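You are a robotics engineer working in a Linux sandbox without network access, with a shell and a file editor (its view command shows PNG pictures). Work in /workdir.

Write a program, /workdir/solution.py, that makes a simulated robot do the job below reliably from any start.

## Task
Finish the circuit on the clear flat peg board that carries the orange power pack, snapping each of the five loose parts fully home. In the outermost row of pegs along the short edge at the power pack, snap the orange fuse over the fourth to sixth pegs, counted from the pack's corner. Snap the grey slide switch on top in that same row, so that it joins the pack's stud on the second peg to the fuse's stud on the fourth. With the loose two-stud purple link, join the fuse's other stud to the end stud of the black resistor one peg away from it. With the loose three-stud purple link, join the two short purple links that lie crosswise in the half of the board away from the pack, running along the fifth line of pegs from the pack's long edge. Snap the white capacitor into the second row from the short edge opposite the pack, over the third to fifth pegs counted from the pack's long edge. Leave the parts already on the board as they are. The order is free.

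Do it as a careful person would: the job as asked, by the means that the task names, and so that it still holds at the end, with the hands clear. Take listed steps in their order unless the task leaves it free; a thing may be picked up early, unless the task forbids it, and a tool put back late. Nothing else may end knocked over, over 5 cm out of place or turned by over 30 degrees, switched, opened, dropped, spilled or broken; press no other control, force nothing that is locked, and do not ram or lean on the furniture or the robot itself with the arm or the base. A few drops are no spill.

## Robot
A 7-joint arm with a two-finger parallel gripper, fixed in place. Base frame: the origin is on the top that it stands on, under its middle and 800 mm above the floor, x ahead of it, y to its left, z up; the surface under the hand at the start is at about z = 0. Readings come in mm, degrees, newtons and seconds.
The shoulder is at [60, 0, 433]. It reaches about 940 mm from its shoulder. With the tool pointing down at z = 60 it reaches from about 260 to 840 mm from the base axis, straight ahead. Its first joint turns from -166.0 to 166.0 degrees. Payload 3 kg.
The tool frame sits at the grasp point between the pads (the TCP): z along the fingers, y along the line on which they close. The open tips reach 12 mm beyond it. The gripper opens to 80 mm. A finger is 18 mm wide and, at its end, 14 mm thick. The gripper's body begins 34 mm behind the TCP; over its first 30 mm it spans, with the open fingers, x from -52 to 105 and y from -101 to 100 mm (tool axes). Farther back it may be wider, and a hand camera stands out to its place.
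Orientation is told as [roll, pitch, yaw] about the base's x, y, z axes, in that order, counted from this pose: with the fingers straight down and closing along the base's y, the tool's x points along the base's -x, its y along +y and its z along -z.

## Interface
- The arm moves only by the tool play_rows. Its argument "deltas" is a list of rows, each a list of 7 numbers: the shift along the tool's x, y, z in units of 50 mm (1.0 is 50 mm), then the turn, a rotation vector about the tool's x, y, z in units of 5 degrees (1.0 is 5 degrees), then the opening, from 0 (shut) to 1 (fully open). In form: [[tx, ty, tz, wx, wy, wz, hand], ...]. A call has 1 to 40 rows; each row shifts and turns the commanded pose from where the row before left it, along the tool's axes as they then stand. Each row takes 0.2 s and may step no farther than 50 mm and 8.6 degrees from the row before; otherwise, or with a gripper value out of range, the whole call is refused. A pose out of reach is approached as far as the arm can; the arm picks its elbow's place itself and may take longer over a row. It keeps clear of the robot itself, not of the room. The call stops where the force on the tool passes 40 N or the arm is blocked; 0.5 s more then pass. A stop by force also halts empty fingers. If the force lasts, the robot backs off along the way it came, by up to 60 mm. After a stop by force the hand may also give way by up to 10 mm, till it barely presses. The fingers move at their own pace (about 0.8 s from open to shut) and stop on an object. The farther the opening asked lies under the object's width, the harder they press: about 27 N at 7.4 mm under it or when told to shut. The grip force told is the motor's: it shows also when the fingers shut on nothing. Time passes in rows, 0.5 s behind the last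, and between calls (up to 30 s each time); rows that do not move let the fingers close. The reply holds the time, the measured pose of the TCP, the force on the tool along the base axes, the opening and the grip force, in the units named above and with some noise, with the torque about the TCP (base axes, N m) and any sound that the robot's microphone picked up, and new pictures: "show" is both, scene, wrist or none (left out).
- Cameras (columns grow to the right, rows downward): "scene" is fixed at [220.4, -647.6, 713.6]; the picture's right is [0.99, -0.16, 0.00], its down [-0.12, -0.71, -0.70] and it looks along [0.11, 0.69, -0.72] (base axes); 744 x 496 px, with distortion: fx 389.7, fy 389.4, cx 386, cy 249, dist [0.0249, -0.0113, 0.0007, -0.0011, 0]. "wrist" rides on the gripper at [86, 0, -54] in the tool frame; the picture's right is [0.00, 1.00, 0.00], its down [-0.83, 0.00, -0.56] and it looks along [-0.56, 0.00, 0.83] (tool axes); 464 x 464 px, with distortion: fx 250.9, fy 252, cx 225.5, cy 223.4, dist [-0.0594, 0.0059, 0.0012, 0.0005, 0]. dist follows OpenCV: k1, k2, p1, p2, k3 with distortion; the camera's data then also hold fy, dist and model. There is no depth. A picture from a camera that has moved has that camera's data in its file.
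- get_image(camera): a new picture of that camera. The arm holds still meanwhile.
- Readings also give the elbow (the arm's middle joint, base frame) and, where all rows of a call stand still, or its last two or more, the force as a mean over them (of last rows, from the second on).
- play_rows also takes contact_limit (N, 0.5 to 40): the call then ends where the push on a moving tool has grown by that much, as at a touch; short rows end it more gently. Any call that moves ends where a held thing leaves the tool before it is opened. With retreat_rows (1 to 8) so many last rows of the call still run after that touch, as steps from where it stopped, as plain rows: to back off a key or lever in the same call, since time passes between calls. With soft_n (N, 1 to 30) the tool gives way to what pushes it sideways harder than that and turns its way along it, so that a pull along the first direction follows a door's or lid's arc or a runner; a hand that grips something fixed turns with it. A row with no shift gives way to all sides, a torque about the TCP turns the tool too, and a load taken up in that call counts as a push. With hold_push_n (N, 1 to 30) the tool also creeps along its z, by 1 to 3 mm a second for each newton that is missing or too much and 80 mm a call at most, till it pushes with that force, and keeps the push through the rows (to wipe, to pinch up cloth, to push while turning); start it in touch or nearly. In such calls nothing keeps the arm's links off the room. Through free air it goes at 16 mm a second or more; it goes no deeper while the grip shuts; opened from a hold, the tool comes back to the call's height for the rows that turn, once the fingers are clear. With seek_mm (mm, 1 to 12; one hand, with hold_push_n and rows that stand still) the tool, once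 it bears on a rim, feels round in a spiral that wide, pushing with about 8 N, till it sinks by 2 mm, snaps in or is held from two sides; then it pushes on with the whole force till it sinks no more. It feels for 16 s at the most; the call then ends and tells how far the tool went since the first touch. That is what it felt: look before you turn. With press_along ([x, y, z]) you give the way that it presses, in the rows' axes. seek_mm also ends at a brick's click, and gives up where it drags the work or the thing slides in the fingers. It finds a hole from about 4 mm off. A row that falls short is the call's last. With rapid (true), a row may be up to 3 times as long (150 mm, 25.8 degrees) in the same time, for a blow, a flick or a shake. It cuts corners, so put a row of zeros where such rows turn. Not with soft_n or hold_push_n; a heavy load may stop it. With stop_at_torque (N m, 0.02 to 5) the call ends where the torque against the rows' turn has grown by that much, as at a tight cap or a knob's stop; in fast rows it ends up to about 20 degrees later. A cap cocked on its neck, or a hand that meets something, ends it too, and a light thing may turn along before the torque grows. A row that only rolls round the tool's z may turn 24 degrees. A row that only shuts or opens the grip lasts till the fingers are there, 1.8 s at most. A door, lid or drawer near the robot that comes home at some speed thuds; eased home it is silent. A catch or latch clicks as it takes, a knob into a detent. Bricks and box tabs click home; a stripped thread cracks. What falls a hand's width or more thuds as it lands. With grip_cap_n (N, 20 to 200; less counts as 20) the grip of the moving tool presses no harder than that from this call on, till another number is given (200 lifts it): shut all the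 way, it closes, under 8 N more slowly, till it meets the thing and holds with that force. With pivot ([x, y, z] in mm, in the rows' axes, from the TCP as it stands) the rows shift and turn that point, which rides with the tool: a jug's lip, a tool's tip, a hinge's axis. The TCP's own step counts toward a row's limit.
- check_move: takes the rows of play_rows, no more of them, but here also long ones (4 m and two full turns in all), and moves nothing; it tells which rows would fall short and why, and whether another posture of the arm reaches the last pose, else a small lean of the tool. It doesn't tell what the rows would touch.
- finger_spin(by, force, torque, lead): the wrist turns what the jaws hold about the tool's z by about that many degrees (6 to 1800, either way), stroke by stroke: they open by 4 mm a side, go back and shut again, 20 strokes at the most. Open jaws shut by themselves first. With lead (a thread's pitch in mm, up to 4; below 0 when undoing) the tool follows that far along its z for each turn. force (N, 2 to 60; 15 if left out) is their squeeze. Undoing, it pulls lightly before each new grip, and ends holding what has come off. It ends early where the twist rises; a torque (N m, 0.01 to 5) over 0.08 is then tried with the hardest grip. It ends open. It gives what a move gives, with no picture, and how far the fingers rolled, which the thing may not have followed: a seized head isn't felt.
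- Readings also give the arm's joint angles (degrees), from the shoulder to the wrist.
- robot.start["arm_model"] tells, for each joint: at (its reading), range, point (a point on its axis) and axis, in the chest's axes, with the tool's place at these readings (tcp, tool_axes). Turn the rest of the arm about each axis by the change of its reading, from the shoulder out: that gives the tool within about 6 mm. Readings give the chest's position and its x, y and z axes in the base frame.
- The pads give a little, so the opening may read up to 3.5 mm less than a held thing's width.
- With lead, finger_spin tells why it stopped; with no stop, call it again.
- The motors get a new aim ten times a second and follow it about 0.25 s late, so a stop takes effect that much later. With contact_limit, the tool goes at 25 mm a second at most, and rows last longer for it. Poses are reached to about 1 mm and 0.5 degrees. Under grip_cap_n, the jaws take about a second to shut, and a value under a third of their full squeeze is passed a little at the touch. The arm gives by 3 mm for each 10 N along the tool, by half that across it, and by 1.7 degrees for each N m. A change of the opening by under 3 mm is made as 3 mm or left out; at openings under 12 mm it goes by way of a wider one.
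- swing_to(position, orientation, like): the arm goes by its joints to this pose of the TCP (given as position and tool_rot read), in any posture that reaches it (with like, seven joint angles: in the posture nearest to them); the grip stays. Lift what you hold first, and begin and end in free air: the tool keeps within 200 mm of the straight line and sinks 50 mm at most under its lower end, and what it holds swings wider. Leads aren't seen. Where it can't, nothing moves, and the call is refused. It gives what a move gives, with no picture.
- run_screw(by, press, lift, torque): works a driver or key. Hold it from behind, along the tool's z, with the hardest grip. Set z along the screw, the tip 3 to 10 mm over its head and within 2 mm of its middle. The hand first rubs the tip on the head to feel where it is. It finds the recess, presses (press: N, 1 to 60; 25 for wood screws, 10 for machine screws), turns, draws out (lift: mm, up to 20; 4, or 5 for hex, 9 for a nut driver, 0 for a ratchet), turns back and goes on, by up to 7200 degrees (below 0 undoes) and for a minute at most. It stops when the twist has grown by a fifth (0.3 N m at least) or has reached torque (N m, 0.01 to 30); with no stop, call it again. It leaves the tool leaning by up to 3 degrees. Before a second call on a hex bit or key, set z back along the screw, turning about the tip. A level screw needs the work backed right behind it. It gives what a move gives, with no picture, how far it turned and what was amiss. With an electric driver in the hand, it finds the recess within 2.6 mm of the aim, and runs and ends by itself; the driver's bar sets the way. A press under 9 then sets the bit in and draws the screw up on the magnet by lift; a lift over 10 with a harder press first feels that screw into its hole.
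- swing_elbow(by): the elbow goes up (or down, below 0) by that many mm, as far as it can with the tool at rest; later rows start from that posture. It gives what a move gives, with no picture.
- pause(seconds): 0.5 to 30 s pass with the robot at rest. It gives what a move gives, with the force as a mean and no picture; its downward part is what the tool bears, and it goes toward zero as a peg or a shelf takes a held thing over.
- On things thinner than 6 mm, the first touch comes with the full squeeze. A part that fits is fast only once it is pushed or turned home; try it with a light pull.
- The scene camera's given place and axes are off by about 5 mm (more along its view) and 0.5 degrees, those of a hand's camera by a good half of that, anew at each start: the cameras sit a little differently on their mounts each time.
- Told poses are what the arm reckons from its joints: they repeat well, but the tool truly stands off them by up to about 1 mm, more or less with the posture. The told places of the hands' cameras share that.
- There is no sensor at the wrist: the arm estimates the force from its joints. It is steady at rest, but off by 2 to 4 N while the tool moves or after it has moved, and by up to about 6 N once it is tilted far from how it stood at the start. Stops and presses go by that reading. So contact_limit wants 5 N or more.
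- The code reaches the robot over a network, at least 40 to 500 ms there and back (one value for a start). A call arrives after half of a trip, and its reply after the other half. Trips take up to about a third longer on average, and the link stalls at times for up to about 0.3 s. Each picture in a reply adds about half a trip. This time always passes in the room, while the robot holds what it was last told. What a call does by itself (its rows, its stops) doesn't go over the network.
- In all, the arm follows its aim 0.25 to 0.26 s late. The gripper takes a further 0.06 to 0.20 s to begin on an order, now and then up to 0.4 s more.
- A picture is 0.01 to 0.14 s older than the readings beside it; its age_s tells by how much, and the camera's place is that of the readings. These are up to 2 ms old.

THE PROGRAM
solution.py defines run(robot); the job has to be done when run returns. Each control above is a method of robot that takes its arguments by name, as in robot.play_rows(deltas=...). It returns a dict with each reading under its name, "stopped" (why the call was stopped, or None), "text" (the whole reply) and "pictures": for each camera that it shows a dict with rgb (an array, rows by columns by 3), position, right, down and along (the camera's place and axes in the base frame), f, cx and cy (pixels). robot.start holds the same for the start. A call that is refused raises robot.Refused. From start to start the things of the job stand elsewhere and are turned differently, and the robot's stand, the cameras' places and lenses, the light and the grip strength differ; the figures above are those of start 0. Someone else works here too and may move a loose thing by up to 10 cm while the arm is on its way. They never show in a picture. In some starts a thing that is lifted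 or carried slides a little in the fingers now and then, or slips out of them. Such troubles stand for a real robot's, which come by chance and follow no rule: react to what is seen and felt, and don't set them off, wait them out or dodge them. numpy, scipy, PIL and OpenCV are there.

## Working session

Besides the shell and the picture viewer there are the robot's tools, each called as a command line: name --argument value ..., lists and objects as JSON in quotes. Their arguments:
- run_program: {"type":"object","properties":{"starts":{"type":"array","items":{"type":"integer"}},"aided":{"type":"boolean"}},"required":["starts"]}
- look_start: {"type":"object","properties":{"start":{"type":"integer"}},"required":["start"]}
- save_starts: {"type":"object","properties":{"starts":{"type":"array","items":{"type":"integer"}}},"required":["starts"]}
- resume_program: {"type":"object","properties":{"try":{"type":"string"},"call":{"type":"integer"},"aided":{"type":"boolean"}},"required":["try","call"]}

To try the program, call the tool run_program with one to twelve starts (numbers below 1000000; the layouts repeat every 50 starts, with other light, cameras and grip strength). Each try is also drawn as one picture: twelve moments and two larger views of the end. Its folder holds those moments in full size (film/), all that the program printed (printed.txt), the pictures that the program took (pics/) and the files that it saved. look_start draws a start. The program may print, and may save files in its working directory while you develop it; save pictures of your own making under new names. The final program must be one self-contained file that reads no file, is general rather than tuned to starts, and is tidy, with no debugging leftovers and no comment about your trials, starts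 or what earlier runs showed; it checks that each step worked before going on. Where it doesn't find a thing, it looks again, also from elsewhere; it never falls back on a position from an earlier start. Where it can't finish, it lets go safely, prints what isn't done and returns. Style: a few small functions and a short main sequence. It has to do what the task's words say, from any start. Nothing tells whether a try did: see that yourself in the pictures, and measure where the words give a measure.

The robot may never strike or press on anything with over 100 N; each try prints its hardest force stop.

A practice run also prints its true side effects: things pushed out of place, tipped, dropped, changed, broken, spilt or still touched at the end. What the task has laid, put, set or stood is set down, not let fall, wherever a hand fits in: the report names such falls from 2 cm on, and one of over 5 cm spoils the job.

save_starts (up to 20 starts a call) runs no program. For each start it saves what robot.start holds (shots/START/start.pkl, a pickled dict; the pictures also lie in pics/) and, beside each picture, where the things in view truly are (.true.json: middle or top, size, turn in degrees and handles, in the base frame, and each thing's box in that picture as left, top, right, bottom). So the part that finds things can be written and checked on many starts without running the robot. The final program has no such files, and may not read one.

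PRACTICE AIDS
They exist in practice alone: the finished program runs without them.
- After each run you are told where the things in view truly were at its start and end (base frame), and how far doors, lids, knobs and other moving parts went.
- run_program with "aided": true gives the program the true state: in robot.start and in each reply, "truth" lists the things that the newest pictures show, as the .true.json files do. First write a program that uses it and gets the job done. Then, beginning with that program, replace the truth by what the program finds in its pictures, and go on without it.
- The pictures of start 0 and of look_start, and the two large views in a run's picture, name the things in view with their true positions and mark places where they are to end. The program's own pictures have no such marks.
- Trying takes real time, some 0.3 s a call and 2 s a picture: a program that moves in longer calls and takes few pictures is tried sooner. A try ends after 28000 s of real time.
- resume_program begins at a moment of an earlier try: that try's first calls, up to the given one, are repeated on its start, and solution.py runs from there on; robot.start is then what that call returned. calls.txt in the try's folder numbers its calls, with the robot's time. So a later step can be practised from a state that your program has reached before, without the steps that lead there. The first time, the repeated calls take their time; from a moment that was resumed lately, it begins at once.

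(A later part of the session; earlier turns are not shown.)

```bash
cd /workdir; ls; ls dev tmp runs; wc -l dev/p?.py; cat dev/build.sh; cat dev/p1.py
```

```text
dev
pics
runs
shots
solution.py
start0
tmp
dev:
base.py
build.sh
dbg.py
geo.py
lg.sh
load.py
old
p1.py
p2.py
p3.py
sheet.py
vis.py
x1.py

runs:
002_start1
003_start0
004_start0
005_start0
006_start13
006_start15
006_start2
006_start3
006_start7
006_start9
007_start13
008_start13
009_start13
010_start19
011_start13
012_start0
012_start14
012_start2
012_start4
012_start7
013_start2
014_start4
015_start2
017_start0
017_start14
017_start5
017_start7
018_start7
019_start5
019_start7

tmp:
a.png
b.png
ba.pkl
ba.py
co.pkl
co.py
cr.py
dark0.pkl
dark14.pkl
dark2.pkl
dark4.pkl
dark7.pkl
fm.py
lay.py
lay2.py
lk.py
o.py
pf.py
s.txt
s1.txt
s2.txt
sc0.png
sc1.png
sc2.png
sc3.png
sc4.png
t1.py
t2.py
t3.py
t4.py
t5.py
w.txt
  376 dev/p1.py
  130 dev/p2.py
  373 dev/p3.py
  879 total
#!/bin/bash
cd /workdir; cat dev/p1.py dev/p2.py dev/p3.py "$@" > solution.py; python3 -c "import ast;ast.parse(open('solution.py').read())"; wc -l solution.py
"""Snaps five loose parts into the clear peg board that carries the power pack.

Lengths are in mm, angles in degrees, and a pose is a 4 x 4 matrix. The board's frame lies on the
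table under its middle, with y along the long edge and the pack in the corner of negative x and y.
A part's frame lies under its middle, with x along it. The hand's frame lies at the grasp point,
with z up the fingers and the camera on the side of negative x.
"""
import re
from collections import Counter, namedtuple
from functools import lru_cache
from itertools import islice

import cv2
import numpy as np
from numpy.linalg import inv, norm
from scipy.optimize import least_squares
from scipy.spatial import cKDTree
from scipy.spatial.transform import Rotation

Kind = namedtuple("Kind", "length width studs colour ink likeness", defaults=[None])
Seat = namedtuple("Seat", "name x y turn layer grip after", defaults=[0, None])

PURPLE, ORANGE, BLACK, GREY = (105, 40, 100), (235, 120, 50), (45, 50, 50), (115, 128, 125)
WHITE, SILVER, YELLOW = (215, 215, 210), (170, 170, 170), (225, 170, 90)
KINDS = {
    "two-stud link": Kind(42, 13, (-14, 14), PURPLE, None, (0.58, 0.54)),
    "three-stud link": Kind(70, 13, (-28, 0, 28), PURPLE, None, (0.58, 0.54)),
    "fuse": Kind(78, 22, (-28, 28), ORANGE, BLACK, (0.6, 0.45)),
    "switch": Kind(78, 22, (-28, 28), GREY, WHITE, (0.6, 0.33)),
    "capacitor": Kind(78, 22, (-28, 28), WHITE, BLACK, (0.6, 0.58)),
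    "resistor": Kind(78, 22, (-28, 28), BLACK, WHITE),
    "tapped resistor": Kind(78, 22, (-28, 0, 28), BLACK, WHITE),
}
FITTED = [
    Seat("resistor", 56, -70, 90, 1), Seat("tapped resistor", 28, -70, 90, 1),
    Seat("tapped resistor", 56, 14, 90, 1), Seat("tapped resistor", -28, 14, 90, 1),
    Seat("three-stud link", -28, -42, 0, 1), Seat("two-stud link", -42, -70, 0, 1),
    Seat("two-stud link", 14, 14, 0, 1), Seat("two-stud link", 42, 70, 0, 1),
    Seat("two-stud link", -28, -28, 90, 2), Seat("two-stud link", 28, -84, 90, 2),
    Seat("two-stud link", 56, -28, 90, 2),
]
WANTED = [
    Seat("fuse", 28, -126, 0, 1, grip=-24),
    Seat("switch", -28, -126, 0, 2, after="fuse"),
    Seat("capacitor", 0, 98, 0, 1),
    Seat("two-stud link", 56, -112, 90, 2, grip=-4, after="fuse"),
    Seat("three-stud link", 28, 42, 90, 2),
]
BOARD = np.array([97.5, 139.5])  # half its size
PLATE, BODY, STUD = 4.5, 7.5, 2.5  # heights of the board, of a part and of a stud on it
LEAD = [(-81, -77, 0), (-98, -105, 0), (-81, -120, 0)]  # where the pack's plug and lead stand high
FINE = 4  # samples per mm in close matching
BLUR = 0.7  # the camera's blur in pixels

SHOULDER = np.array([60.0, 0.0])
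REACH = (305, 748)  # distances from the shoulder at which the hand works well pointing straight down
TWIST = (-108, 200)  # the wrist's range about the line from the shoulder
TIP = 11.8  # from the grasp point to the fingertips
GAP = 2.8  # the fingertips stay this far above a held part's foot, clear of the pegs
SAFE = 95  # height at which the empty hand clears all on the board
CARRY = 36  # height of a carried part's foot, clear of all on the board but the lead
HAND = [(x, y, 0) for x in (-35, 0, 35) for y in range(-105, 106, 30)] + [(x, y, 0) for x in (-110, -70) for y in (-25, 0, 25)]
HANDLES = np.array(sorted(([x, y, PLATE] for x in range(-91, 92, 7) for y in range(-112, 113, 28)), key=norm))
TRIES = 6
SHIFTS = sorted(np.mgrid[-280:281:10, -280:281:10].reshape(2, -1).T, key=norm)


class Setback(Exception):
    """A step didn't work out."""


# Geometry

def pose(x=0.0, y=0.0, z=0.0, yaw=0.0, pitch=0.0, roll=0.0):
    T = np.eye(4)
    T[:3, :3] = Rotation.from_euler("xyz", [roll, pitch, yaw], degrees=True).as_matrix()
    T[:3, 3] = x, y, z
    return T


def apply(T, points):
    return np.asarray(points, float) @ T[:3, :3].T + T[:3, 3]


def heading(T):
    return np.degrees(np.arctan2(T[1, 0], T[0, 0]))


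def wrap(angle, middle=0.0):
    return (angle - middle + 180) % 360 - 180 + middle


def seated(seat):
    """The pose in the board's frame of a part that is home."""
    return pose(seat.x, seat.y, PLATE + (seat.layer - 1) * BODY, seat.turn)


def grid(half_x, half_y, scale):
    nx, ny = round(half_x * scale), round(half_y * scale)
    y, x = np.mgrid[-ny:ny + 1, -nx:nx + 1] / scale
    return np.dstack([x, y, 0 * x])


def outline(name, T, points):
    """Signed distance of points from the eight-sided outline of a part that lies at T."""
    kind = KINDS[name]
    x, y, _ = np.moveaxis(abs(apply(inv(T), points)), -1, 0)
    dx, dy = x - kind.length / 2, y - kind.width / 2
    return np.maximum(np.maximum(dx, dy), (dx + dy + 0.275 * kind.width) / np.sqrt(2))


def spine(name, T):
    """Points along the middle line of a part that lies at T."""
    return apply(T, [[x, 0, 0] for x in np.linspace(-0.5, 0.5, 5) * KINDS[name].length])


def fingers(hand, opening):
    """The corners of the fingertips."""
    return apply(hand, [[x, side * (opening / 2 + y), -TIP] for x in (-9, 9) for y in (0, 14) for side in (-1, 1)])


def is_bare(points, margin):
    """Which points of the board stay clear of all parts, also when the circuit is finished."""
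    return np.all([outline(seat.name, seated(seat), points) > margin for seat in FITTED + WANTED], 0)


def off_board(board, points):
    """Signed distance of points from the board's outline."""
    return (abs(apply(inv(board), points)[..., :2]) - BOARD).max(-1)


# Seeing

class View:
    """A picture with its camera; mount is the correction to the camera's told pose."""

    def __init__(self, picture, mount=np.eye(4), on_hand=True):
        self.rgb = np.asarray(picture["rgb"], np.float32)
        self.told = np.eye(4)
        self.told[:3] = np.column_stack([picture[k] for k in ("right", "down", "along", "position")])
        self.camera = self.told @ mount
        self.focal = np.array([picture["f"], picture.get("fy", picture["f"])])
        self.centre = np.array([picture["cx"], picture["cy"]])
        self.dist = picture.get("dist", np.zeros(5))
        self.clear = np.zeros(self.rgb.shape[:2], np.uint8)
        self.clear[3:-3, 3:-3] = 1
        if on_hand:
            self.clear[round(self.centre[1] + 0.24 * self.focal[1]):] = 0

    def project(self, points):
        local = apply(inv(self.camera), points)
        x, y = np.moveaxis(np.clip(local[..., :2] / np.maximum(local[..., 2:], 1e-3), -3, 3), -1, 0)
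        r2 = np.minimum(x * x + y * y, 4.0)
        k1, k2, p1, p2, k3 = self.dist
        gain = 1 + r2 * (k1 + r2 * (k2 + r2 * k3))
        u = x * gain + 2 * p1 * x * y + p2 * (r2 + 2 * x * x)
        v = y * gain + 2 * p2 * x * y + p1 * (r2 + 2 * y * y)
        return np.stack([u, v], -1) * self.focal + self.centre

    def shows(self, points):
        u, v = np.moveaxis(np.clip(self.project(points), 0, np.array(self.clear.shape[::-1]) - 1).astype(int), -1, 0)
        return self.clear[v, u] > 0

    def mask(self, name, T, clear):
        """Marks the pixels of a part between the fingers as fit or unfit for use."""
        x, y = KINDS[name].length / 2 + 4, KINDS[name].width / 2 + 6
        corners = self.project(apply(T, [[x, y, BODY], [x, -y, BODY], [-x, -y, BODY], [-x, y, BODY]]))
        cv2.fillConvexPoly(self.clear, corners.astype(np.int32), int(clear))

    def sample(self, points):
        pixels = self.project(points).astype(np.float32)
        return cv2.remap(self.rgb, pixels, None, cv2.INTER_CUBIC, borderMode=cv2.BORDER_REPLICATE)


def paint(image, points, name, T, scale):
    """Draws the top face of a part that lies at T into an image whose pixels lie at points."""
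    kind = KINDS[name]
    x, y, _ = np.moveaxis(apply(inv(T), points), -1, 0)

    def fill(distance, colour):
        cover = np.clip(0.5 - distance * scale, 0, 1)[..., None]
        image[:] = image * (1 - cover) + cover * colour

    def bar(at, half_x, half_y):
        return np.maximum(abs(x - at) - half_x, abs(y) - half_y)

    edge = outline(name, T, points)
    if kind.ink:
        fill(edge, WHITE)
        fill(edge + 1.0, kind.colour)
        for at in (-21.25, 21.25):
            fill(bar(at, 0.4, 7.7), kind.ink)
    else:
        fill(edge, kind.colour)
        for at in np.add.outer(kind.studs[1:], (-17, -14, -11)).ravel():
            fill(bar(at, 0.7, 4.6), YELLOW)
    if name == "switch":
        fill(bar(0, 9, 4.5), BLACK)
    for at in kind.studs:
        fill(np.hypot(x - at, y) - 4.5, SILVER)


def tones(image, wide):
    """Local contrast in brightness and in two hues, free of exposure, shadow and colour cast."""
    r, g, b = np.moveaxis(np.log(np.maximum(image, 0) + 20), -1, 0)
    tone = np.dstack([(r + g + b) / 3, 3 * ((r + b) / 2 - g), 1.5 * (r - b)]).astype(np.float32)
    return cv2.GaussianBlur(tone, (0, 0), 0.6) - cv2.GaussianBlur(tone, (0, 0), wide)


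@lru_cache(None)
def pattern(name, yaw, ground):
    """The tones of the board or of a part as seen from afar, and where they count."""
    step, half = (4, 152) if name == "board" else (2, 60)
    points = apply(pose(yaw=-yaw), grid(half, half, 1))
    x, y, _ = np.moveaxis(points, -1, 0)
    image = np.full(points.shape, ground, np.float32)
    if name == "board":
        image[(abs(x + 70) < 23) & (abs(y + 112) < 24) | (abs(x + 81) < 12) & (abs(y + 86) < 26)] = ORANGE
        for seat in FITTED:
            paint(image, points, seat.name, seated(seat), 1)
        inside = (abs(x) < 100) & (abs(y + 20) < 125)
    else:
        paint(image, points, name, pose(), 1)
        if name == "capacitor":
            image[(abs(x) < 20) & (abs(y) < 2)] = 150
        inside = outline(name, pose(), points) < 10
    mask = inside[::step, ::step].astype(np.float32)
    image = tones(cv2.GaussianBlur(image, (0, 0), 1.3)[::step, ::step], 4.5) * mask[..., None]
    return image / norm(image), mask


def spot(view, name, height):
    """Rough poses at which the board or a part may lie in a view, best first, each with its score."""
    step, yaws = (4, range(0, 360, 5)) if name == "board" else (2, range(0, 180, 10))
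    middle = SHOULDER if name == "board" else view.camera[:2, 3]
    points = apply(pose(*middle, height), grid(250 * step, 250 * step, 1 / step))
    detail = np.sqrt(abs(np.linalg.det(np.stack(np.gradient(view.project(points), axis=(0, 1)), -1))))
    valid = view.shows(points) & (detail > 0.4) & (detail < 20)
    if not valid.any():
        return []
    left, top, w, h = cv2.boundingRect(valid.astype(np.uint8))
    valid, points = valid[top:top + h, left:left + w], points[top:top + h, left:left + w]
    image = tones(view.sample(points), 4.5) * valid[..., None]
    energy = (image ** 2).sum(-1) + 0.04 ** 2
    best, turn = np.zeros(valid.shape), np.zeros(valid.shape)
    for yaw in yaws:
        for ground in (135, 330) if name == "capacitor" else (150,):
            model, mask = pattern(name, yaw, ground)
            score = sum(cv2.filter2D(image[..., c], -1, model[..., c], borderType=0) for c in range(3))
            score /= np.sqrt(cv2.filter2D(energy, -1, mask))
            turn[score > best] = yaw
            best = np.maximum(best, score)
    tops = (best == cv2.dilate(best, np.ones((21, 21)))) & (best > 0.25) & valid
    hits = [(score, pose(x, y, 0, yaw)) for score, (x, y, _), yaw in zip(best[tops], points[tops], turn[tops])]
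    return sorted(hits, key=lambda hit: -hit[0])


def edges(image):
    """Edge strength and direction, the same whichever side is the brighter."""
    gy, gx = np.gradient(cv2.GaussianBlur(np.sqrt(np.maximum(image, 0)), (0, 0), 1.0), axis=(0, 1))
    field = np.dstack([(gx * gx - gy * gy).sum(-1), (2 * gx * gy).sum(-1)])
    return (field / (norm(field, axis=-1, keepdims=True) + 1e-9) ** 0.65).astype(np.float32)


@lru_cache(None)
def face(name, margin, scale):
    points = grid(KINDS[name].length / 2 + margin, KINDS[name].width / 2 + margin, scale)
    image = np.full(points.shape, 140 if scale == FINE else 100, np.float32)
    paint(image, points, name, pose(), scale)
    return image


def expected_edges(view, name, T, at, margin, scale):
    """The edges of a part's face, blurred as the view blurs them at a place along it."""
    pixels = view.project(apply(T, [[at, 0, BODY], [at + 1, 0, BODY], [at, 1, BODY]]))
    blur = np.minimum(BLUR * scale / (norm(pixels[1:] - pixels[0], axis=1) + 1e-6), 10)
    return edges(cv2.GaussianBlur(face(name, margin, scale), (0, 0), blur[0], sigmaY=blur[1]))


def seen_edges(view, name, T, margin, scale):
    points = grid(KINDS[name].length / 2 + margin, KINDS[name].width / 2 + margin, scale)
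    return edges(view.sample(apply(T @ pose(z=BODY), points)))


def match(seen, model):
    """The best score of the model in what is seen, and its offset from the middle in samples."""
    scores = cv2.matchTemplate(seen, model, cv2.TM_CCORR_NORMED)
    j, i = np.unravel_index(scores.argmax(), scores.shape)
    if not (0 < i < scores.shape[1] - 1 and 0 < j < scores.shape[0] - 1):
        return 0.0, np.zeros(2)
    top = [(a - c) / (2 * (a - 2 * b + c) - 1e-9) for a, b, c in (scores[j, i - 1:i + 2], scores[j - 1:j + 2, i])]
    return scores[j, i], np.array([i, j]) + top - (np.array(scores.shape[::-1]) - 1) / 2


def shape_fit(view, name, T):
    """Turns and shifts a rough pose till the part's edges match best; gives the score and the pose."""
    model = expected_edges(view, name, T, 0, 7, 2)
    fits = []
    for yaw in range(-45, 46, 3):
        score, shift = match(seen_edges(view, name, T @ pose(yaw=yaw), 17, 2), model)
        fits.append((score, T @ pose(yaw=yaw) @ pose(*shift / 2)))
    return max(fits, key=lambda fit: fit[0])


def recognise(view, name, wanted):
    """The whole parts of a kind in a view, at poses that are wanted, as (score, pose), best first."""
    kind, found = KINDS[name], []
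    ends = [[side * (kind.length / 2 + 10), 0, BODY] for side in (-1, 1)]
    for tone, rough in [hit for hit in spot(view, name, 5) if hit[0] > kind.likeness[0] and wanted(hit[1])][:4]:
        shape, T = shape_fit(view, name, rough)
        if shape > kind.likeness[1] and view.shows(apply(T, ends)).all():
            found.append((tone + shape, T))
    return sorted(found, key=lambda hit: -hit[0])


def marks(name):
    """The studs and printed lines of a part: place along it, half length and half width."""
    kind = KINDS[name]
    lines = [(at, 2, 12.5) for at in (-21.25, 21.25)] if kind.ink else [(at - 14, 5.5, 7.5) for at in kind.studs[1:]]
    return lines + [(at, 5.5, 5.5) for at in kind.studs]


def sight(view, parts, T, play):
    """Seeks each open mark of parts, given in the frame T, within play; gives rows of place, pixel and score."""
    found = []
    for name, place in parts:
        seen = seen_edges(view, name, T @ place, 3 + play, FINE)
        for at, half_x, half_y in marks(name):
            point = apply(place, [at, 0, BODY])
            covered = any(above[2, 3] > place[2, 3] and outline(other, above, point) < 5 for other, above in parts)
            if covered or not view.shows(apply(T @ place, [[at - half_x, 0, BODY], [at + half_x, 0, BODY]])).all():
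                continue
            model = expected_edges(view, name, T @ place, at, 3, FINE)
            left, right = (round(model.shape[1] // 2 + (at + side * half_x) * FINE) for side in (-1, 1))
            top, bottom = (round(model.shape[0] // 2 + side * half_y * FINE) for side in (-1, 1))
            more = 2 * play * FINE + 1
            score, shift = match(seen[top:bottom + more, left:right + more], model[top:bottom + 1, left:right + 1])
            found.append([*point, *view.project(apply(T @ place, [at, 0, BODY] + np.append(shift / FINE, 0))), score])
    return np.reshape(found, (-1, 6))


def refine(views, parts, T, freedom, plays, mount_freedom=np.zeros(6)):
    """Fits the frame T of some parts, and the camera's mount if it is free, to the parts' marks.

    The freedoms tell how far each pose may be off. Gives the frame and, for each view, which marks agree.
    """
    scale = np.concatenate([freedom, mount_freedom])
    cameras = [view.camera for view in views]

    def misses(change):
        for view, camera, found in zip(views, cameras, sightings):
            view.camera = camera @ pose(*(change * scale)[6:])
            yield view.project(apply(T @ pose(*(change * scale)[:6]), found[:, :3])) - found[:, 3:5]

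    def residuals(change, tolerance):
        weights = np.maximum(np.concatenate(sightings)[:, 5:] - 0.3, 0.01) / 0.2
        miss = np.concatenate(list(misses(change)))
        return np.append(weights * miss / (1 + (norm(miss, axis=1, keepdims=True) / tolerance) ** 2) ** 0.45, change)

    change = np.zeros(12)
    for play in plays:
        sightings = [sight(view, parts, T @ pose(*(change * scale)[:6]), play) for view in views]
        for tolerance in (10.0, 3.0, 1.0):
            change = least_squares(residuals, change, args=[tolerance]).x
        agree = [(norm(miss, axis=1) < 1.6) & (found[:, 5] > 0.4) for miss, found in zip(misses(change), sightings)]
    return T @ pose(*(change * scale)[:6]), agree


def dark_places(views, board):
    """Places round the board where the views show something dark in place of the bare table."""
    points = apply(pose(*board[:2, 3]), grid(600, 600, 0.1))
    shown = np.array([view.shows(points) for view in views])
    greys = np.array([cv2.medianBlur(view.sample(points).mean(-1).clip(0, 255).astype(np.uint8), 5) for view in views])
    votes = (np.where(greys > 0.55 * np.median(greys[shown]), 1, -1) * shown).sum(0)
    return points[(votes < 0) & (off_board(board, points) > 10)]
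```

```bash
cd /workdir; cat dev/p2.py; cat dev/dbg.py; cat dev/lg.sh; cat dev/load.py
```

```text
# Moving

def polar(T):
    """A hand pose about the shoulder: distance, bearing, height, twist, pitch and roll."""
    x, y = T[:2, 3] - SHOULDER
    bearing = np.degrees(np.arctan2(y, x))
    roll, pitch, yaw = Rotation.from_matrix(T[:3, :3]).as_euler("xyz", degrees=True)
    return np.array([np.hypot(x, y), bearing, T[2, 3], wrap(yaw - bearing, np.mean(TWIST)), pitch, roll])


def from_polar(distance, bearing, height, twist=0.0, pitch=0.0, roll=0.0):
    return pose(*SHOULDER, yaw=bearing) @ pose(distance, 0, height, twist, pitch, roll)


def route(start, goal, step=35.0):
    """Hand poses from start to goal that curve round the robot and keep the wrist in its range."""
    first, last = polar(start), polar(goal)
    change = last - first
    length = norm([change[0], change[2], np.radians(change[1]) * max(first[0], last[0])])
    turn = abs(change[1] + change[3]) + norm(change[4:])
    count = int(max(length / step, turn / 7)) + 1
    return [from_polar(*(first + change * (i + 1) / count)) for i in range(count)]


def at_height(T, height):
    return pose(z=height - T[2, 3]) @ T


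def pressings(point, shift):
    """Hand poses that can press on a point all along a shift, leaning where it is too near or too far."""
    near, far = sorted(norm(point[:2] + part * shift - SHOULDER) for part in (0, 1))
    bearing = polar(pose(*point[:2] + shift / 2))[1]
    if far > 735:
        ways = [(175, np.interp(far, [735, 800], [0, 16]))]
    elif near < 315:
        ways = [(0, np.interp(near, [200, 315], [28, 0]))]
    else:
        ways = [(twist, 0) for twist in (0, 90, 175, -85)]
    return [pose(*point, bearing + twist, lean) @ pose(-min(lean, 8), 0, TIP) for twist, lean in ways]


class Arm:
    def __init__(self, robot):
        self.robot, self.reply = robot, robot.start
        self.opening = 80.0
        self.snapped = False

    @property
    def hand(self):
        return pose(*self.reply["position"], *self.reply["tool_rot"][::-1])

    @property
    def force(self):
        return np.array(self.reply["force"], float)

    def rows(self, path):
        tool = np.diag([-1.0, 1, -1, 1])
        steps = [tool @ inv(start) @ end @ tool for start, end in zip([self.hand] + path, path)]
        turns = [Rotation.from_matrix(step[:3, :3]).as_rotvec(degrees=True) for step in steps]
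        return [np.r_[step[:3, 3] / 50, turn / 5, self.opening / 80].tolist() for step, turn in zip(steps, turns)]

    def play(self, path, **options):
        """Runs through hand poses, listening for snaps; gives why the arm stopped early, or None."""
        rows = self.rows(path)
        for i in range(0, len(rows), 40):
            self.reply = self.robot.play_rows(deltas=rows[i:i + 40], **options)
            for sound in re.findall(r"snap|pop", "".join(re.findall(r"heard:.*", self.reply["text"]))):
                self.snapped = sound == "snap"
            if self.reply["stopped"]:
                break
        return self.reply["stopped"]

    def move(self, goal, within=3.0):
        """Goes to a pose and corrects what is left of the error."""
        ends = np.array([[-30, 0, 0], [30, 0, 0]])
        for _ in range(4):
            stopped = self.play(route(self.hand, goal) + [goal])
            if stopped:
                raise Setback(stopped)
            error = abs(apply(self.hand, ends) - apply(goal, ends)).max()
            if error < within:
                return
        if error > 5:
            raise Setback("a pose is out of reach")

    def rise(self, height=SAFE):
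        if self.hand[2, 3] < height - 3:
            self.move(at_height(self.hand, height), within=5.0)

    def travel(self, goal, height=SAFE):
        """Goes to a pose by way of a safe height."""
        self.rise(height)
        self.move(at_height(goal, max(height, goal[2, 3])), within=5.0)
        if goal[2, 3] < height:
            self.move(goal, within=2.0)

    def touch(self, goal):
        """Creeps toward a pose till the hand meets something; gives whether it has."""
        return bool(self.play(route(self.hand, goal, 1.0), contact_limit=6.5))

    def open(self, opening):
        self.opening = float(opening)
        self.play([self.hand] * 5)

    def press(self, goal):
        """Pushes straight down toward a pose, giving way sideways, till a snap or 28 N; then eases off."""
        rest, sunk = self.force, np.zeros(3)
        self.touch(goal)
        for _ in range(25):
            push = self.force - rest
            if self.snapped or push[2] > 28:
                break
            step = np.append(0.2 * push[:2], -1.5)
            sunk += step
            self.play([pose(*step) @ self.hand] * 2)
        eased = pose(*-sunk) @ self.hand
        self.play(route(self.hand, eased, 4.0) + [pose(z=15) @ eased])

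    def drag(self, start, shift, force):
        """Presses the shut fingers down at a pose and slides what lies there over the table."""
        self.rise()
        self.open(0)
        self.travel(pose(z=14) @ start)
        if not self.touch(pose(z=-5) @ start):
            raise Setback("there was nothing to slide")
        self.play([self.hand] * 5, hold_push_n=force)
        self.play([pose(*shift * part) @ self.hand for part in np.linspace(0, 1, int(norm(shift) / 5) + 2)], hold_push_n=force)
        self.rise()


# ---- development log (never in the final program)
import pickle, sys, traceback
np.set_printoptions(suppress=True, linewidth=170, precision=2)
_log = []
def L(*a): _log.append(" ".join(str(x) for x in a))
def P(T): return np.array([*T[:3, 3], *Rotation.from_matrix(T[:3, :3]).as_euler("xyz", degrees=True)[::-1]]).round(2)
def _who():
    f = sys._getframe(2); out = []
    while f and f.f_code.co_name != "run" and len(out) < 4:
        if f.f_code.co_name not in ("play", "<genexpr>", "<listcomp>", "w"): out.append(f.f_code.co_name)
        f = f.f_back
    return "/".join(out[::-1])
_KEYS = ('t','position','tool_rot','force','moment','gripper_width','grip_force','joint angles','elbow','chest position','chest axes')
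class Spy:
    def __init__(s, r): s.r = r; s.start = r.start; s.Refused = r.Refused; s.n = 0; s.last = r.start
    def __getattr__(s, k):
        def call(**kw):
            s.n += 1
            o = getattr(s.r, k)(**kw)
            if k == "get_image":
                pickle.dump({"pic": o["pictures"][kw["camera"]], "truth": o.get("truth"), "read": {x: s.last[x] for x in _KEYS}}, open(f"v{s.n:03d}.pkl", "wb"))
                L(f"#{s.n} {_who()} PIC", kw["camera"])
                for x in o.get("truth") or []:
                    if x["name"] in ("circuit board", "slide switch module", "fuse module", "capacitor module", "upper medium link") and TRUTH: L("      T", x["name"], x.get("centre"), x.get("yaw"), x.get("tilt"))
            elif "position" in o:
                s.last = o
                extra = [l[:160] for l in o["text"].split("\n") if l.split(":")[0] not in _KEYS and not l.startswith(("joints allow", "truth", "stopped"))]
                L(f"#{s.n} {_who()} t{o['t']}", o["position"], o["tool_rot"], "F", o["force"], "w", o["gripper_width"], o["grip_force"], (o["stopped"] or "")[:100], *extra)
            else:
                L(f"#{s.n} {_who()}", k, o["text"][:400])
            return o
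        return call
TRUTH = False
_refine = refine
def refine(views, parts, T, freedom, plays, mount_freedom=np.zeros(6)):
    out, agree = _refine(views, parts, T, freedom, plays, mount_freedom)
    L("   refine", parts[0][0] if len(parts) == 1 else "board", P(out), "d", P(inv(T) @ out), [f"{a.sum()}/{len(a)}" for a in agree], P(inv(views[0].told) @ views[0].camera) if np.any(mount_freedom) else "")
    return out, agree
_recognise = recognise
def recognise(view, name, *a):
    out = _recognise(view, name, *a)
    if out: L("   seen", name, [(round(float(s), 2), P(T)[:4].round().tolist()) for s, T in out])
    return out
def _init(self, *a):
    Exception.__init__(self, *a); L("!! SETBACK", *a); print("#", _spy.n, end=" ")
Setback.__init__ = _init
_run = run
def run(robot):
    global _spy
    _spy = Spy(robot)
    try: _run(_spy)
    except Exception: L(traceback.format_exc()); print(traceback.format_exc()[-600:])
    finally: open("log.txt", "w").write("\n".join(_log) + "\n")
#!/bin/bash
# brief log: refinements, sounds, setbacks
grep -E "refine|heard|SETBACK|seen|drag|left the" "$1/log.txt" | sed -e 's/stopped in row.*asked.*lie[s]*/TOUCH/' -e 's/  */ /g' | cut -c1-${2:-170}
import sys, os
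sys.path.insert(0, '/workdir/dev')
exec("".join(open(f'/workdir/dev/p{i}.py').read() for i in (1, 2, 3)))
import geo, pickle
np.set_printoptions(suppress=True, linewidth=170, precision=2)
def P(T): return np.array([*T[:3, 3], *Rotation.from_matrix(T[:3, :3]).as_euler("xyz", degrees=True)[::-1]]).round(2)
def true_board(s):
    b = [x for x in geo.things(s) if x['name'] == 'circuit board'][0]
    return pose(*b['centre'][:2], 0, b['yaw'])
```

```bash
cd /workdir; cat dev/p3.py
```

```text
# The job

class Bench:
    """The arm, and what it knows of the board and the loose parts."""

    def __init__(self, robot):
        self.arm = Arm(robot)
        self.start = self.arm.hand
        self.mount = np.eye(4)
        self.board = None
        self.dark = None
        self.slid = np.zeros(2)
        self.fitted = list(FITTED)
        self.loose = {}
        self.handled = set()
        self.load = self.held = None
        self.tries = Counter()

    def parts(self):
        return [(seat.name, seated(seat)) for seat in self.fitted]

    def open_seats(self):
        return [seat for seat in WANTED if seat not in self.fitted]

    # Looking

    def look(self):
        return View(self.arm.robot.get_image(camera="wrist")["pictures"]["wrist"], self.mount)

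    def look_from(self, T, height, twist):
        """A view from above a pose, or from as near to that as the arm reaches."""
        distance, bearing = polar(T)[:2]
        self.arm.travel(from_polar(np.clip(distance, 355, 730), bearing, height, twist))
        return self.look()

    def look_round(self, T, height, spread=0):
        """Views from four sides, one after the other."""
        twists = (-90, 0, 90, 180) if polar(self.arm.hand)[3] < 45 else (180, 90, 0, -90)
        return (self.look_from(T @ pose(yaw=-twist) @ pose(spread), height, twist) for twist in twists)

    def track_board(self, view):
        """Updates the board's pose from a view; gives whether the view bears it out."""
        board, (agree,) = refine([view], self.parts(), self.board, (3, 3, 0, 1, 0, 0), (4, 2))
        if agree.sum() < max(3, 0.6 * len(agree)):
            return False
        self.board = board
        return True

    def find_board(self, places):
        for place in places:
            for view in self.look_round(place, 270):
                for _, rough in spot(view, "board", 12)[:2]:
                    board, (agree,) = refine([view], self.parts(), rough, (10, 10, 0, 5, 0, 0), (7, 3))
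                    if agree.sum() >= max(12, 0.7 * len(agree)):
                        self.board = board
                        return
        raise Setback("the board isn't in sight")

    def survey(self):
        """Finds the board, calibrates the hand's camera on it, and maps what stands round it."""
        scene = View(self.arm.robot.get_image(camera="scene")["pictures"]["scene"], on_hand=False)
        self.find_board([T for _, T in spot(scene, "board", 12) if polar(T)[0] < 950][:3] + [self.start])
        high = list(self.look_round(self.board, 270))
        views = high + list(self.look_round(self.board, 140, spread=45))
        self.board, agree = refine(views, self.parts(), self.board, (5, 5, 0, 2, 0, 0), (7, 3, 2), (5, 5, 5, 0.5, 0.5, 0.5))
        if any(marks.sum() < 0.5 * len(marks) - 2 for marks in agree):
            raise Setback("the views of the board disagree")
        self.mount = inv(views[0].told) @ views[0].camera
        self.dark = cKDTree(dark_places(high, self.board)[:, :2])
        names = {seat.name for seat in WANTED}
        for view in high:
            self.note_parts(view, names - set(self.loose))
        self.search(names)

    def is_loose(self, name, T):
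        """Whether a part seen at T can be the loose one rather than one that is fitted."""
        if off_board(self.board, T[:3, 3]) > 0:
            return True
        return name in self.handled and not any(
            outline(other, self.board @ place, T[:3, 3]) < 0 and abs(np.sin(np.radians(heading(T) - heading(self.board @ place)))) < 0.3
            for other, place in self.parts())

    def note_parts(self, view, names):
        """Notes where the named parts lie in a view. Half a long link looks like a short one, so the links compete."""
        links = {name for name in KINDS if "link" in name}
        hits = [(score + 0.08 * (name == "three-stud link"), name, T)
                for name in sorted(names | (links if links & names else set()))
                for score, T in recognise(view, name, lambda T: self.is_loose(name, T))]
        for score, name, T in sorted(hits, key=lambda hit: hit[0]):
            if name in names and not any(rival > score and norm(other[:2, 3] - T[:2, 3]) < 25 for rival, _, other in hits):
                self.loose[name] = T

    def search(self, names, first=()):
        """Looks round from above all that is known, then round the board, till the named parts are found."""
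        ring = [self.board @ pose(yaw=turn) @ pose(280) for turn in range(0, 360, 45)]
        ring = [T for T in sorted(ring, key=lambda T: polar(T)[0]) if self.dark.query(T[:2, 3])[0] > 130]
        visited = []
        while names - set(self.loose):
            places = [T for T in (*first, *self.loose.values(), self.start, *ring, self.board)
                      if all(norm(T[:2, 3] - other[:2, 3]) > 90 for other in visited)]
            if not places:
                return
            visited.append(places[0])
            for view in self.look_round(places[0], 240):
                self.note_parts(view, names - set(self.loose))
                if not names - set(self.loose):
                    return

    def locate(self, name):
        """The rough pose of a loose part, freshly seen from above."""
        last = [self.loose.pop(name)] if name in self.loose else []
        if last:
            self.note_parts(self.look_from(last[0], 150, 90), {name})
        self.search({name}, last)
        if name not in self.loose:
            raise Setback(f"the {name} isn't in sight")
        return self.loose[name]

    def track_part(self, view, name, T, freedom, plays):
        view.mask(name, T, True)
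        T, (agree,) = refine([view], [(name, pose())], T, freedom, plays)
        if agree.sum() < len(marks(name)) - (2 if KINDS[name].ink else 1):
            raise Setback(f"the {name} isn't where it was expected")
        return T

    # Planning

    def has_room(self, hand, spare=0, reach=REACH):
        """Whether a hand pose is in range and clear of what stands on the table."""
        distance, _, _, twist, _, _ = polar(hand)
        return (reach[0] + spare < distance < reach[1] - spare and TWIST[0] + spare / 4 < twist < TWIST[1] - spare / 4
                and self.dark.query(apply(hand, HAND)[:, :2])[0].min() > 8 + spare)

    def over_lead(self, hand):
        return cKDTree(apply(hand, HAND)[:, :2]).query(apply(self.board, LEAD)[:, :2])[0].min() < 28

    def gap(self, name, points):
        """How far points are from the board and from the loose parts but the named one."""
        others = [outline(other, T, points).min() for other, T in self.loose.items() if other != name]
        return min([off_board(self.board, points).min()] + others)

    def side(self, seat, board, spare=0):
        """The way round in which the hand can serve a seat, or None. At 180 the camera is away from the pack."""
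        for side in (180, 0):
            if all(self.has_room(board @ seated(seat) @ pose(at, yaw=side), spare) for at in {seat.grip, 0}):
                return side

    def facing(self, name, T, grip):
        """A part's pose, taken the way round in which the hand can grip it, or None."""
        for T in sorted((T, T @ pose(yaw=180)), key=lambda T: abs(polar(T @ grip)[3] - 45)):
            hand = T @ grip
            if self.has_room(hand) and not self.over_lead(hand) and self.gap(name, fingers(hand, KINDS[name].width + 14)) > 4:
                return T

    def sweep(self, shift):
        """The board's poses along a shift."""
        return [pose(*shift * part) @ self.board for part in np.linspace(0, 1, 12)]

    def in_the_way(self, shift):
        return [name for name, T in self.loose.items()
                if min(off_board(board, spine(name, T)).min() for board in self.sweep(shift)[1:]) < 25]

    def board_can_slide(self, shift):
        rim = grid(*BOARD, 0.08).reshape(-1, 3)
        gaps = [self.dark.query(apply(board, rim)[:, :2])[0].min() for board in self.sweep(shift)]
        return min(gaps) > min(gaps[0] - 3, 14) and self.handle(shift) is not None

    def handle(self, shift):
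        """The hand pose on a bare place, nearest the board's middle, by which the board can be slid; or None."""
        for place in HANDLES[is_bare(HANDLES, 15)]:
            for hand in pressings(apply(self.board, place), shift):
                if (all(self.has_room(T, reach=(250, 795)) for T in (hand, pose(*shift) @ hand))
                        and is_bare(fingers(inv(self.board) @ hand, 0), 6).all() and not self.over_lead(hand)):
                    return hand

    def plan_slide(self, groups):
        """A short shift of the board, past few loose parts, that brings one of the groups of seats into reach."""
        for seats in groups:
            shifts = (shift for shift in SHIFTS if all(self.side(seat, pose(*shift) @ self.board, 16) is not None for seat in seats))
            for shift in sorted(islice(shifts, 300), key=lambda shift: norm(shift) + 80 * len(self.in_the_way(shift))):
                if self.board_can_slide(shift):
                    return shift
        raise Setback("the board can't be brought into reach")

    def clear_shift(self, name, T, boards=()):
        """The shortest free shift that takes a part to bare table with room all round, clear of some board poses too."""
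        least = min(self.gap(name, spine(name, T)) - 2, 22)
        for shift in SHIFTS:
            goal = pose(*shift) @ T
            points = spine(name, goal)
            if (min([self.gap(name, points)] + [off_board(board, points).min() for board in boards]) > 45
                    and any(self.has_room(hand, 30) and not self.over_lead(hand) for hand in (goal, goal @ pose(yaw=180)))
                    and self.gap(name, np.linspace(spine(name, T), points, 20)) > least):
                return shift
        raise Setback(f"there is no room for the {name}")

    # Sliding

    def slide_board(self, shift):
        before, hand = self.board, self.handle(shift)
        if hand is None:
            raise Setback("the board has no place to slide it by")
        try:
            self.arm.drag(hand, shift, 15)
        finally:
            self.find_board([self.arm.hand, before])
            self.slid += self.board[:2, 3] - before[:2, 3]

    def slide_part(self, name, T, boards=()):
        """Drags a part by an end stud to where it can be gripped."""
        shift = self.clear_shift(name, T, boards)
        studs = apply(T, [[KINDS[name].studs[end], 0, BODY + STUD] for end in (0, -1)])
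        hands = [hand for stud in sorted(studs, key=lambda stud: -stud[:2] @ shift) for hand in pressings(stud, shift)]
        self.arm.drag(min(hands, key=self.over_lead), shift, 10)
        self.loose[name] = pose(*shift) @ T

    def next_seat(self):
        """The least tried seat that can be served now; if none can, the board is slid till one can."""
        seats = sorted(self.open_seats(), key=lambda seat: self.tries[seat])
        ready = [seat for seat in seats if seat.after not in [other.name for other in seats] and self.tries[seat] < TRIES]
        if all(self.side(seat, self.board) is None for seat in ready):
            shift = self.plan_slide([seats] * bool(ready) + [[seat] for seat in ready])
            for name in self.in_the_way(shift):
                self.slide_part(name, self.locate(name), self.sweep(shift))
            self.slide_board(shift)
        for seat in ready:
            if self.side(seat, self.board) is not None:
                return seat
        raise Setback("the board didn't slide far enough")

    def return_board(self):
        """Slides the board back to where it stood."""
        if norm(self.slid) > 15:
            self.slide_board(-self.slid)
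        if norm(self.slid) > 15:
            raise Setback("the board isn't back in its place")

    # Handling

    def pick(self, name, T, grip):
        """Grips a part that lies on the table."""
        arm = self.arm
        arm.rise()
        arm.opening = KINDS[name].width + 14
        for height, by_way_of, plays in ((60, SAFE, (5, 2)), (26, 0, (2,))):
            arm.travel(at_height(T @ grip, height), by_way_of)
            T = at_height(self.track_part(self.look(), name, T, (5, 5, 0.5, 5, 0, 0), plays), 0)
        if arm.touch(T @ grip):
            raise Setback(f"the fingers met something beside the {name}")
        arm.move(T @ grip, 0.6)
        self.grasp(name, at_height(inv(grip), -arm.hand[2, 3]))

    def grasp(self, name, held):
        """Shuts the fingers on a part that is to have a given pose in the hand."""
        self.arm.open(0)
        self.handled.add(name)
        if abs(self.arm.reply["gripper_width"] + 1 - KINDS[name].width) > 3:
            self.arm.open(KINDS[name].width + 14)
            raise Setback(f"the {name} isn't in the fingers")
        self.load, self.held = name, held

    def release(self):
        self.loose[self.load] = self.arm.hand @ self.held
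        self.arm.open(KINDS[self.load].width + 4)
        self.load = None
        self.arm.move(pose(z=25) @ self.arm.hand)

    def carry(self, goal):
        """Takes the held part to above a pose, as low as the pack's lead allows."""
        hand = at_height(goal, CARRY) @ inv(self.held)
        lead = apply(self.board, LEAD)
        close = any(outline(self.load, T @ self.held, lead).min() < 30 for T in route(self.arm.hand, hand, 10))
        self.arm.travel(hand, hand[2, 3] + 40 * close)

    def place(self, seat):
        """Sets the held part on its seat, guided by the marks on the part and on the board."""
        arm, name = self.arm, seat.name
        self.carry(self.board @ seated(seat))
        for height in (7, 4):
            view = self.look()
            view.mask(name, arm.hand @ self.held, False)
            if not self.track_board(view) and height == 7:
                self.find_board([self.board])
                raise Setback("the board has moved")
            self.held = inv(arm.hand) @ self.track_part(view, name, arm.hand @ self.held, (2, 1, 0.5, 1, 1, 0), (4, 2))
            goal = self.board @ seated(seat) @ inv(self.held)
            arm.move(pose(z=height) @ goal, 0.6)
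        arm.snapped = False
        arm.touch(pose(z=-2) @ goal)
        self.release()

    def miss(self, seat):
        """How far the part at a seat lies beside it."""
        view = self.look()
        self.track_board(view)
        home = self.board @ seated(seat)
        T = self.track_part(view, seat.name, home @ pose(z=0 if self.arm.snapped else 1.3), (2, 2, 0.5, 2, 1, 0), (3, 2))
        return norm((spine(seat.name, T) - spine(seat.name, home))[:, :2], axis=1).max()

    def snap(self, seat, side):
        """Presses a seated part at its middle till it snaps; on the switch the fingers stand astride the slider."""
        arm = self.arm
        if self.miss(seat) > 2.5:
            raise Setback(f"the {seat.name} lies beside its seat")
        top = self.board @ seated(seat) @ pose(z=BODY + TIP, yaw=side)
        arm.open(13 if seat.name == "switch" else 0)
        arm.move(pose(z=20) @ top)
        for _ in range(4):
            arm.move(pose(z=8) @ top, 0.7)
            arm.press(pose(z=-3) @ top)
            if arm.snapped:
                self.fitted.append(seat)
                del self.loose[seat.name]
                return
        raise Setback(f"the {seat.name} didn't snap home")

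    def lay_aside(self):
        """Sets the held part down on the bare table."""
        now = self.arm.hand @ self.held
        T = pose(*now[:2, 3], yaw=heading(now))
        T = pose(*self.clear_shift(self.load, T)) @ T
        self.carry(T)
        self.arm.move(pose(z=14) @ T @ inv(self.held))
        self.arm.touch(pose(z=-6) @ T @ inv(self.held))
        self.release()

    def fetch(self, name, grip):
        """Picks a loose part up, after moving it if it can't be gripped where it lies."""
        for _ in range(4):
            T = self.locate(name)
            if self.facing(name, T, grip) is not None:
                return self.pick(name, self.facing(name, T, grip), grip)
            self.slide_part(name, T)
        raise Setback(f"the {name} can't be brought into reach")

    def fit_next(self):
        seat = self.next_seat()
        self.tries[seat] += 1
        side = self.side(seat, self.board)
        self.fetch(seat.name, pose(seat.grip, 0, TIP + GAP, side))
        self.place(seat)
        self.snap(seat, side)

    def free_hand(self):
        """Lays aside a part that is still held, or notes where it slipped out; then lifts the hand."""
        if self.load and self.arm.reply["gripper_width"] > 4:
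            self.lay_aside()
        elif self.load:
            self.loose[self.load], self.load = self.arm.hand, None
        self.arm.rise()

    def persist(self, step, times):
        """Tries a step till it works, each time with a free hand; gives whether it has."""
        for _ in range(times):
            try:
                self.free_hand()
                step()
                return True
            except (Setback, self.arm.robot.Refused) as setback:
                print("Setback:", setback)
        return False


def run(robot):
    bench = Bench(robot)
    if bench.persist(bench.survey, 3):
        while bench.open_seats() and bench.persist(bench.fit_next, 12):
            pass
        bench.persist(bench.return_board, 3)
    bench.persist(bench.arm.rise, 3)
    print("Not fitted:", [seat.name for seat in bench.open_seats()])
```

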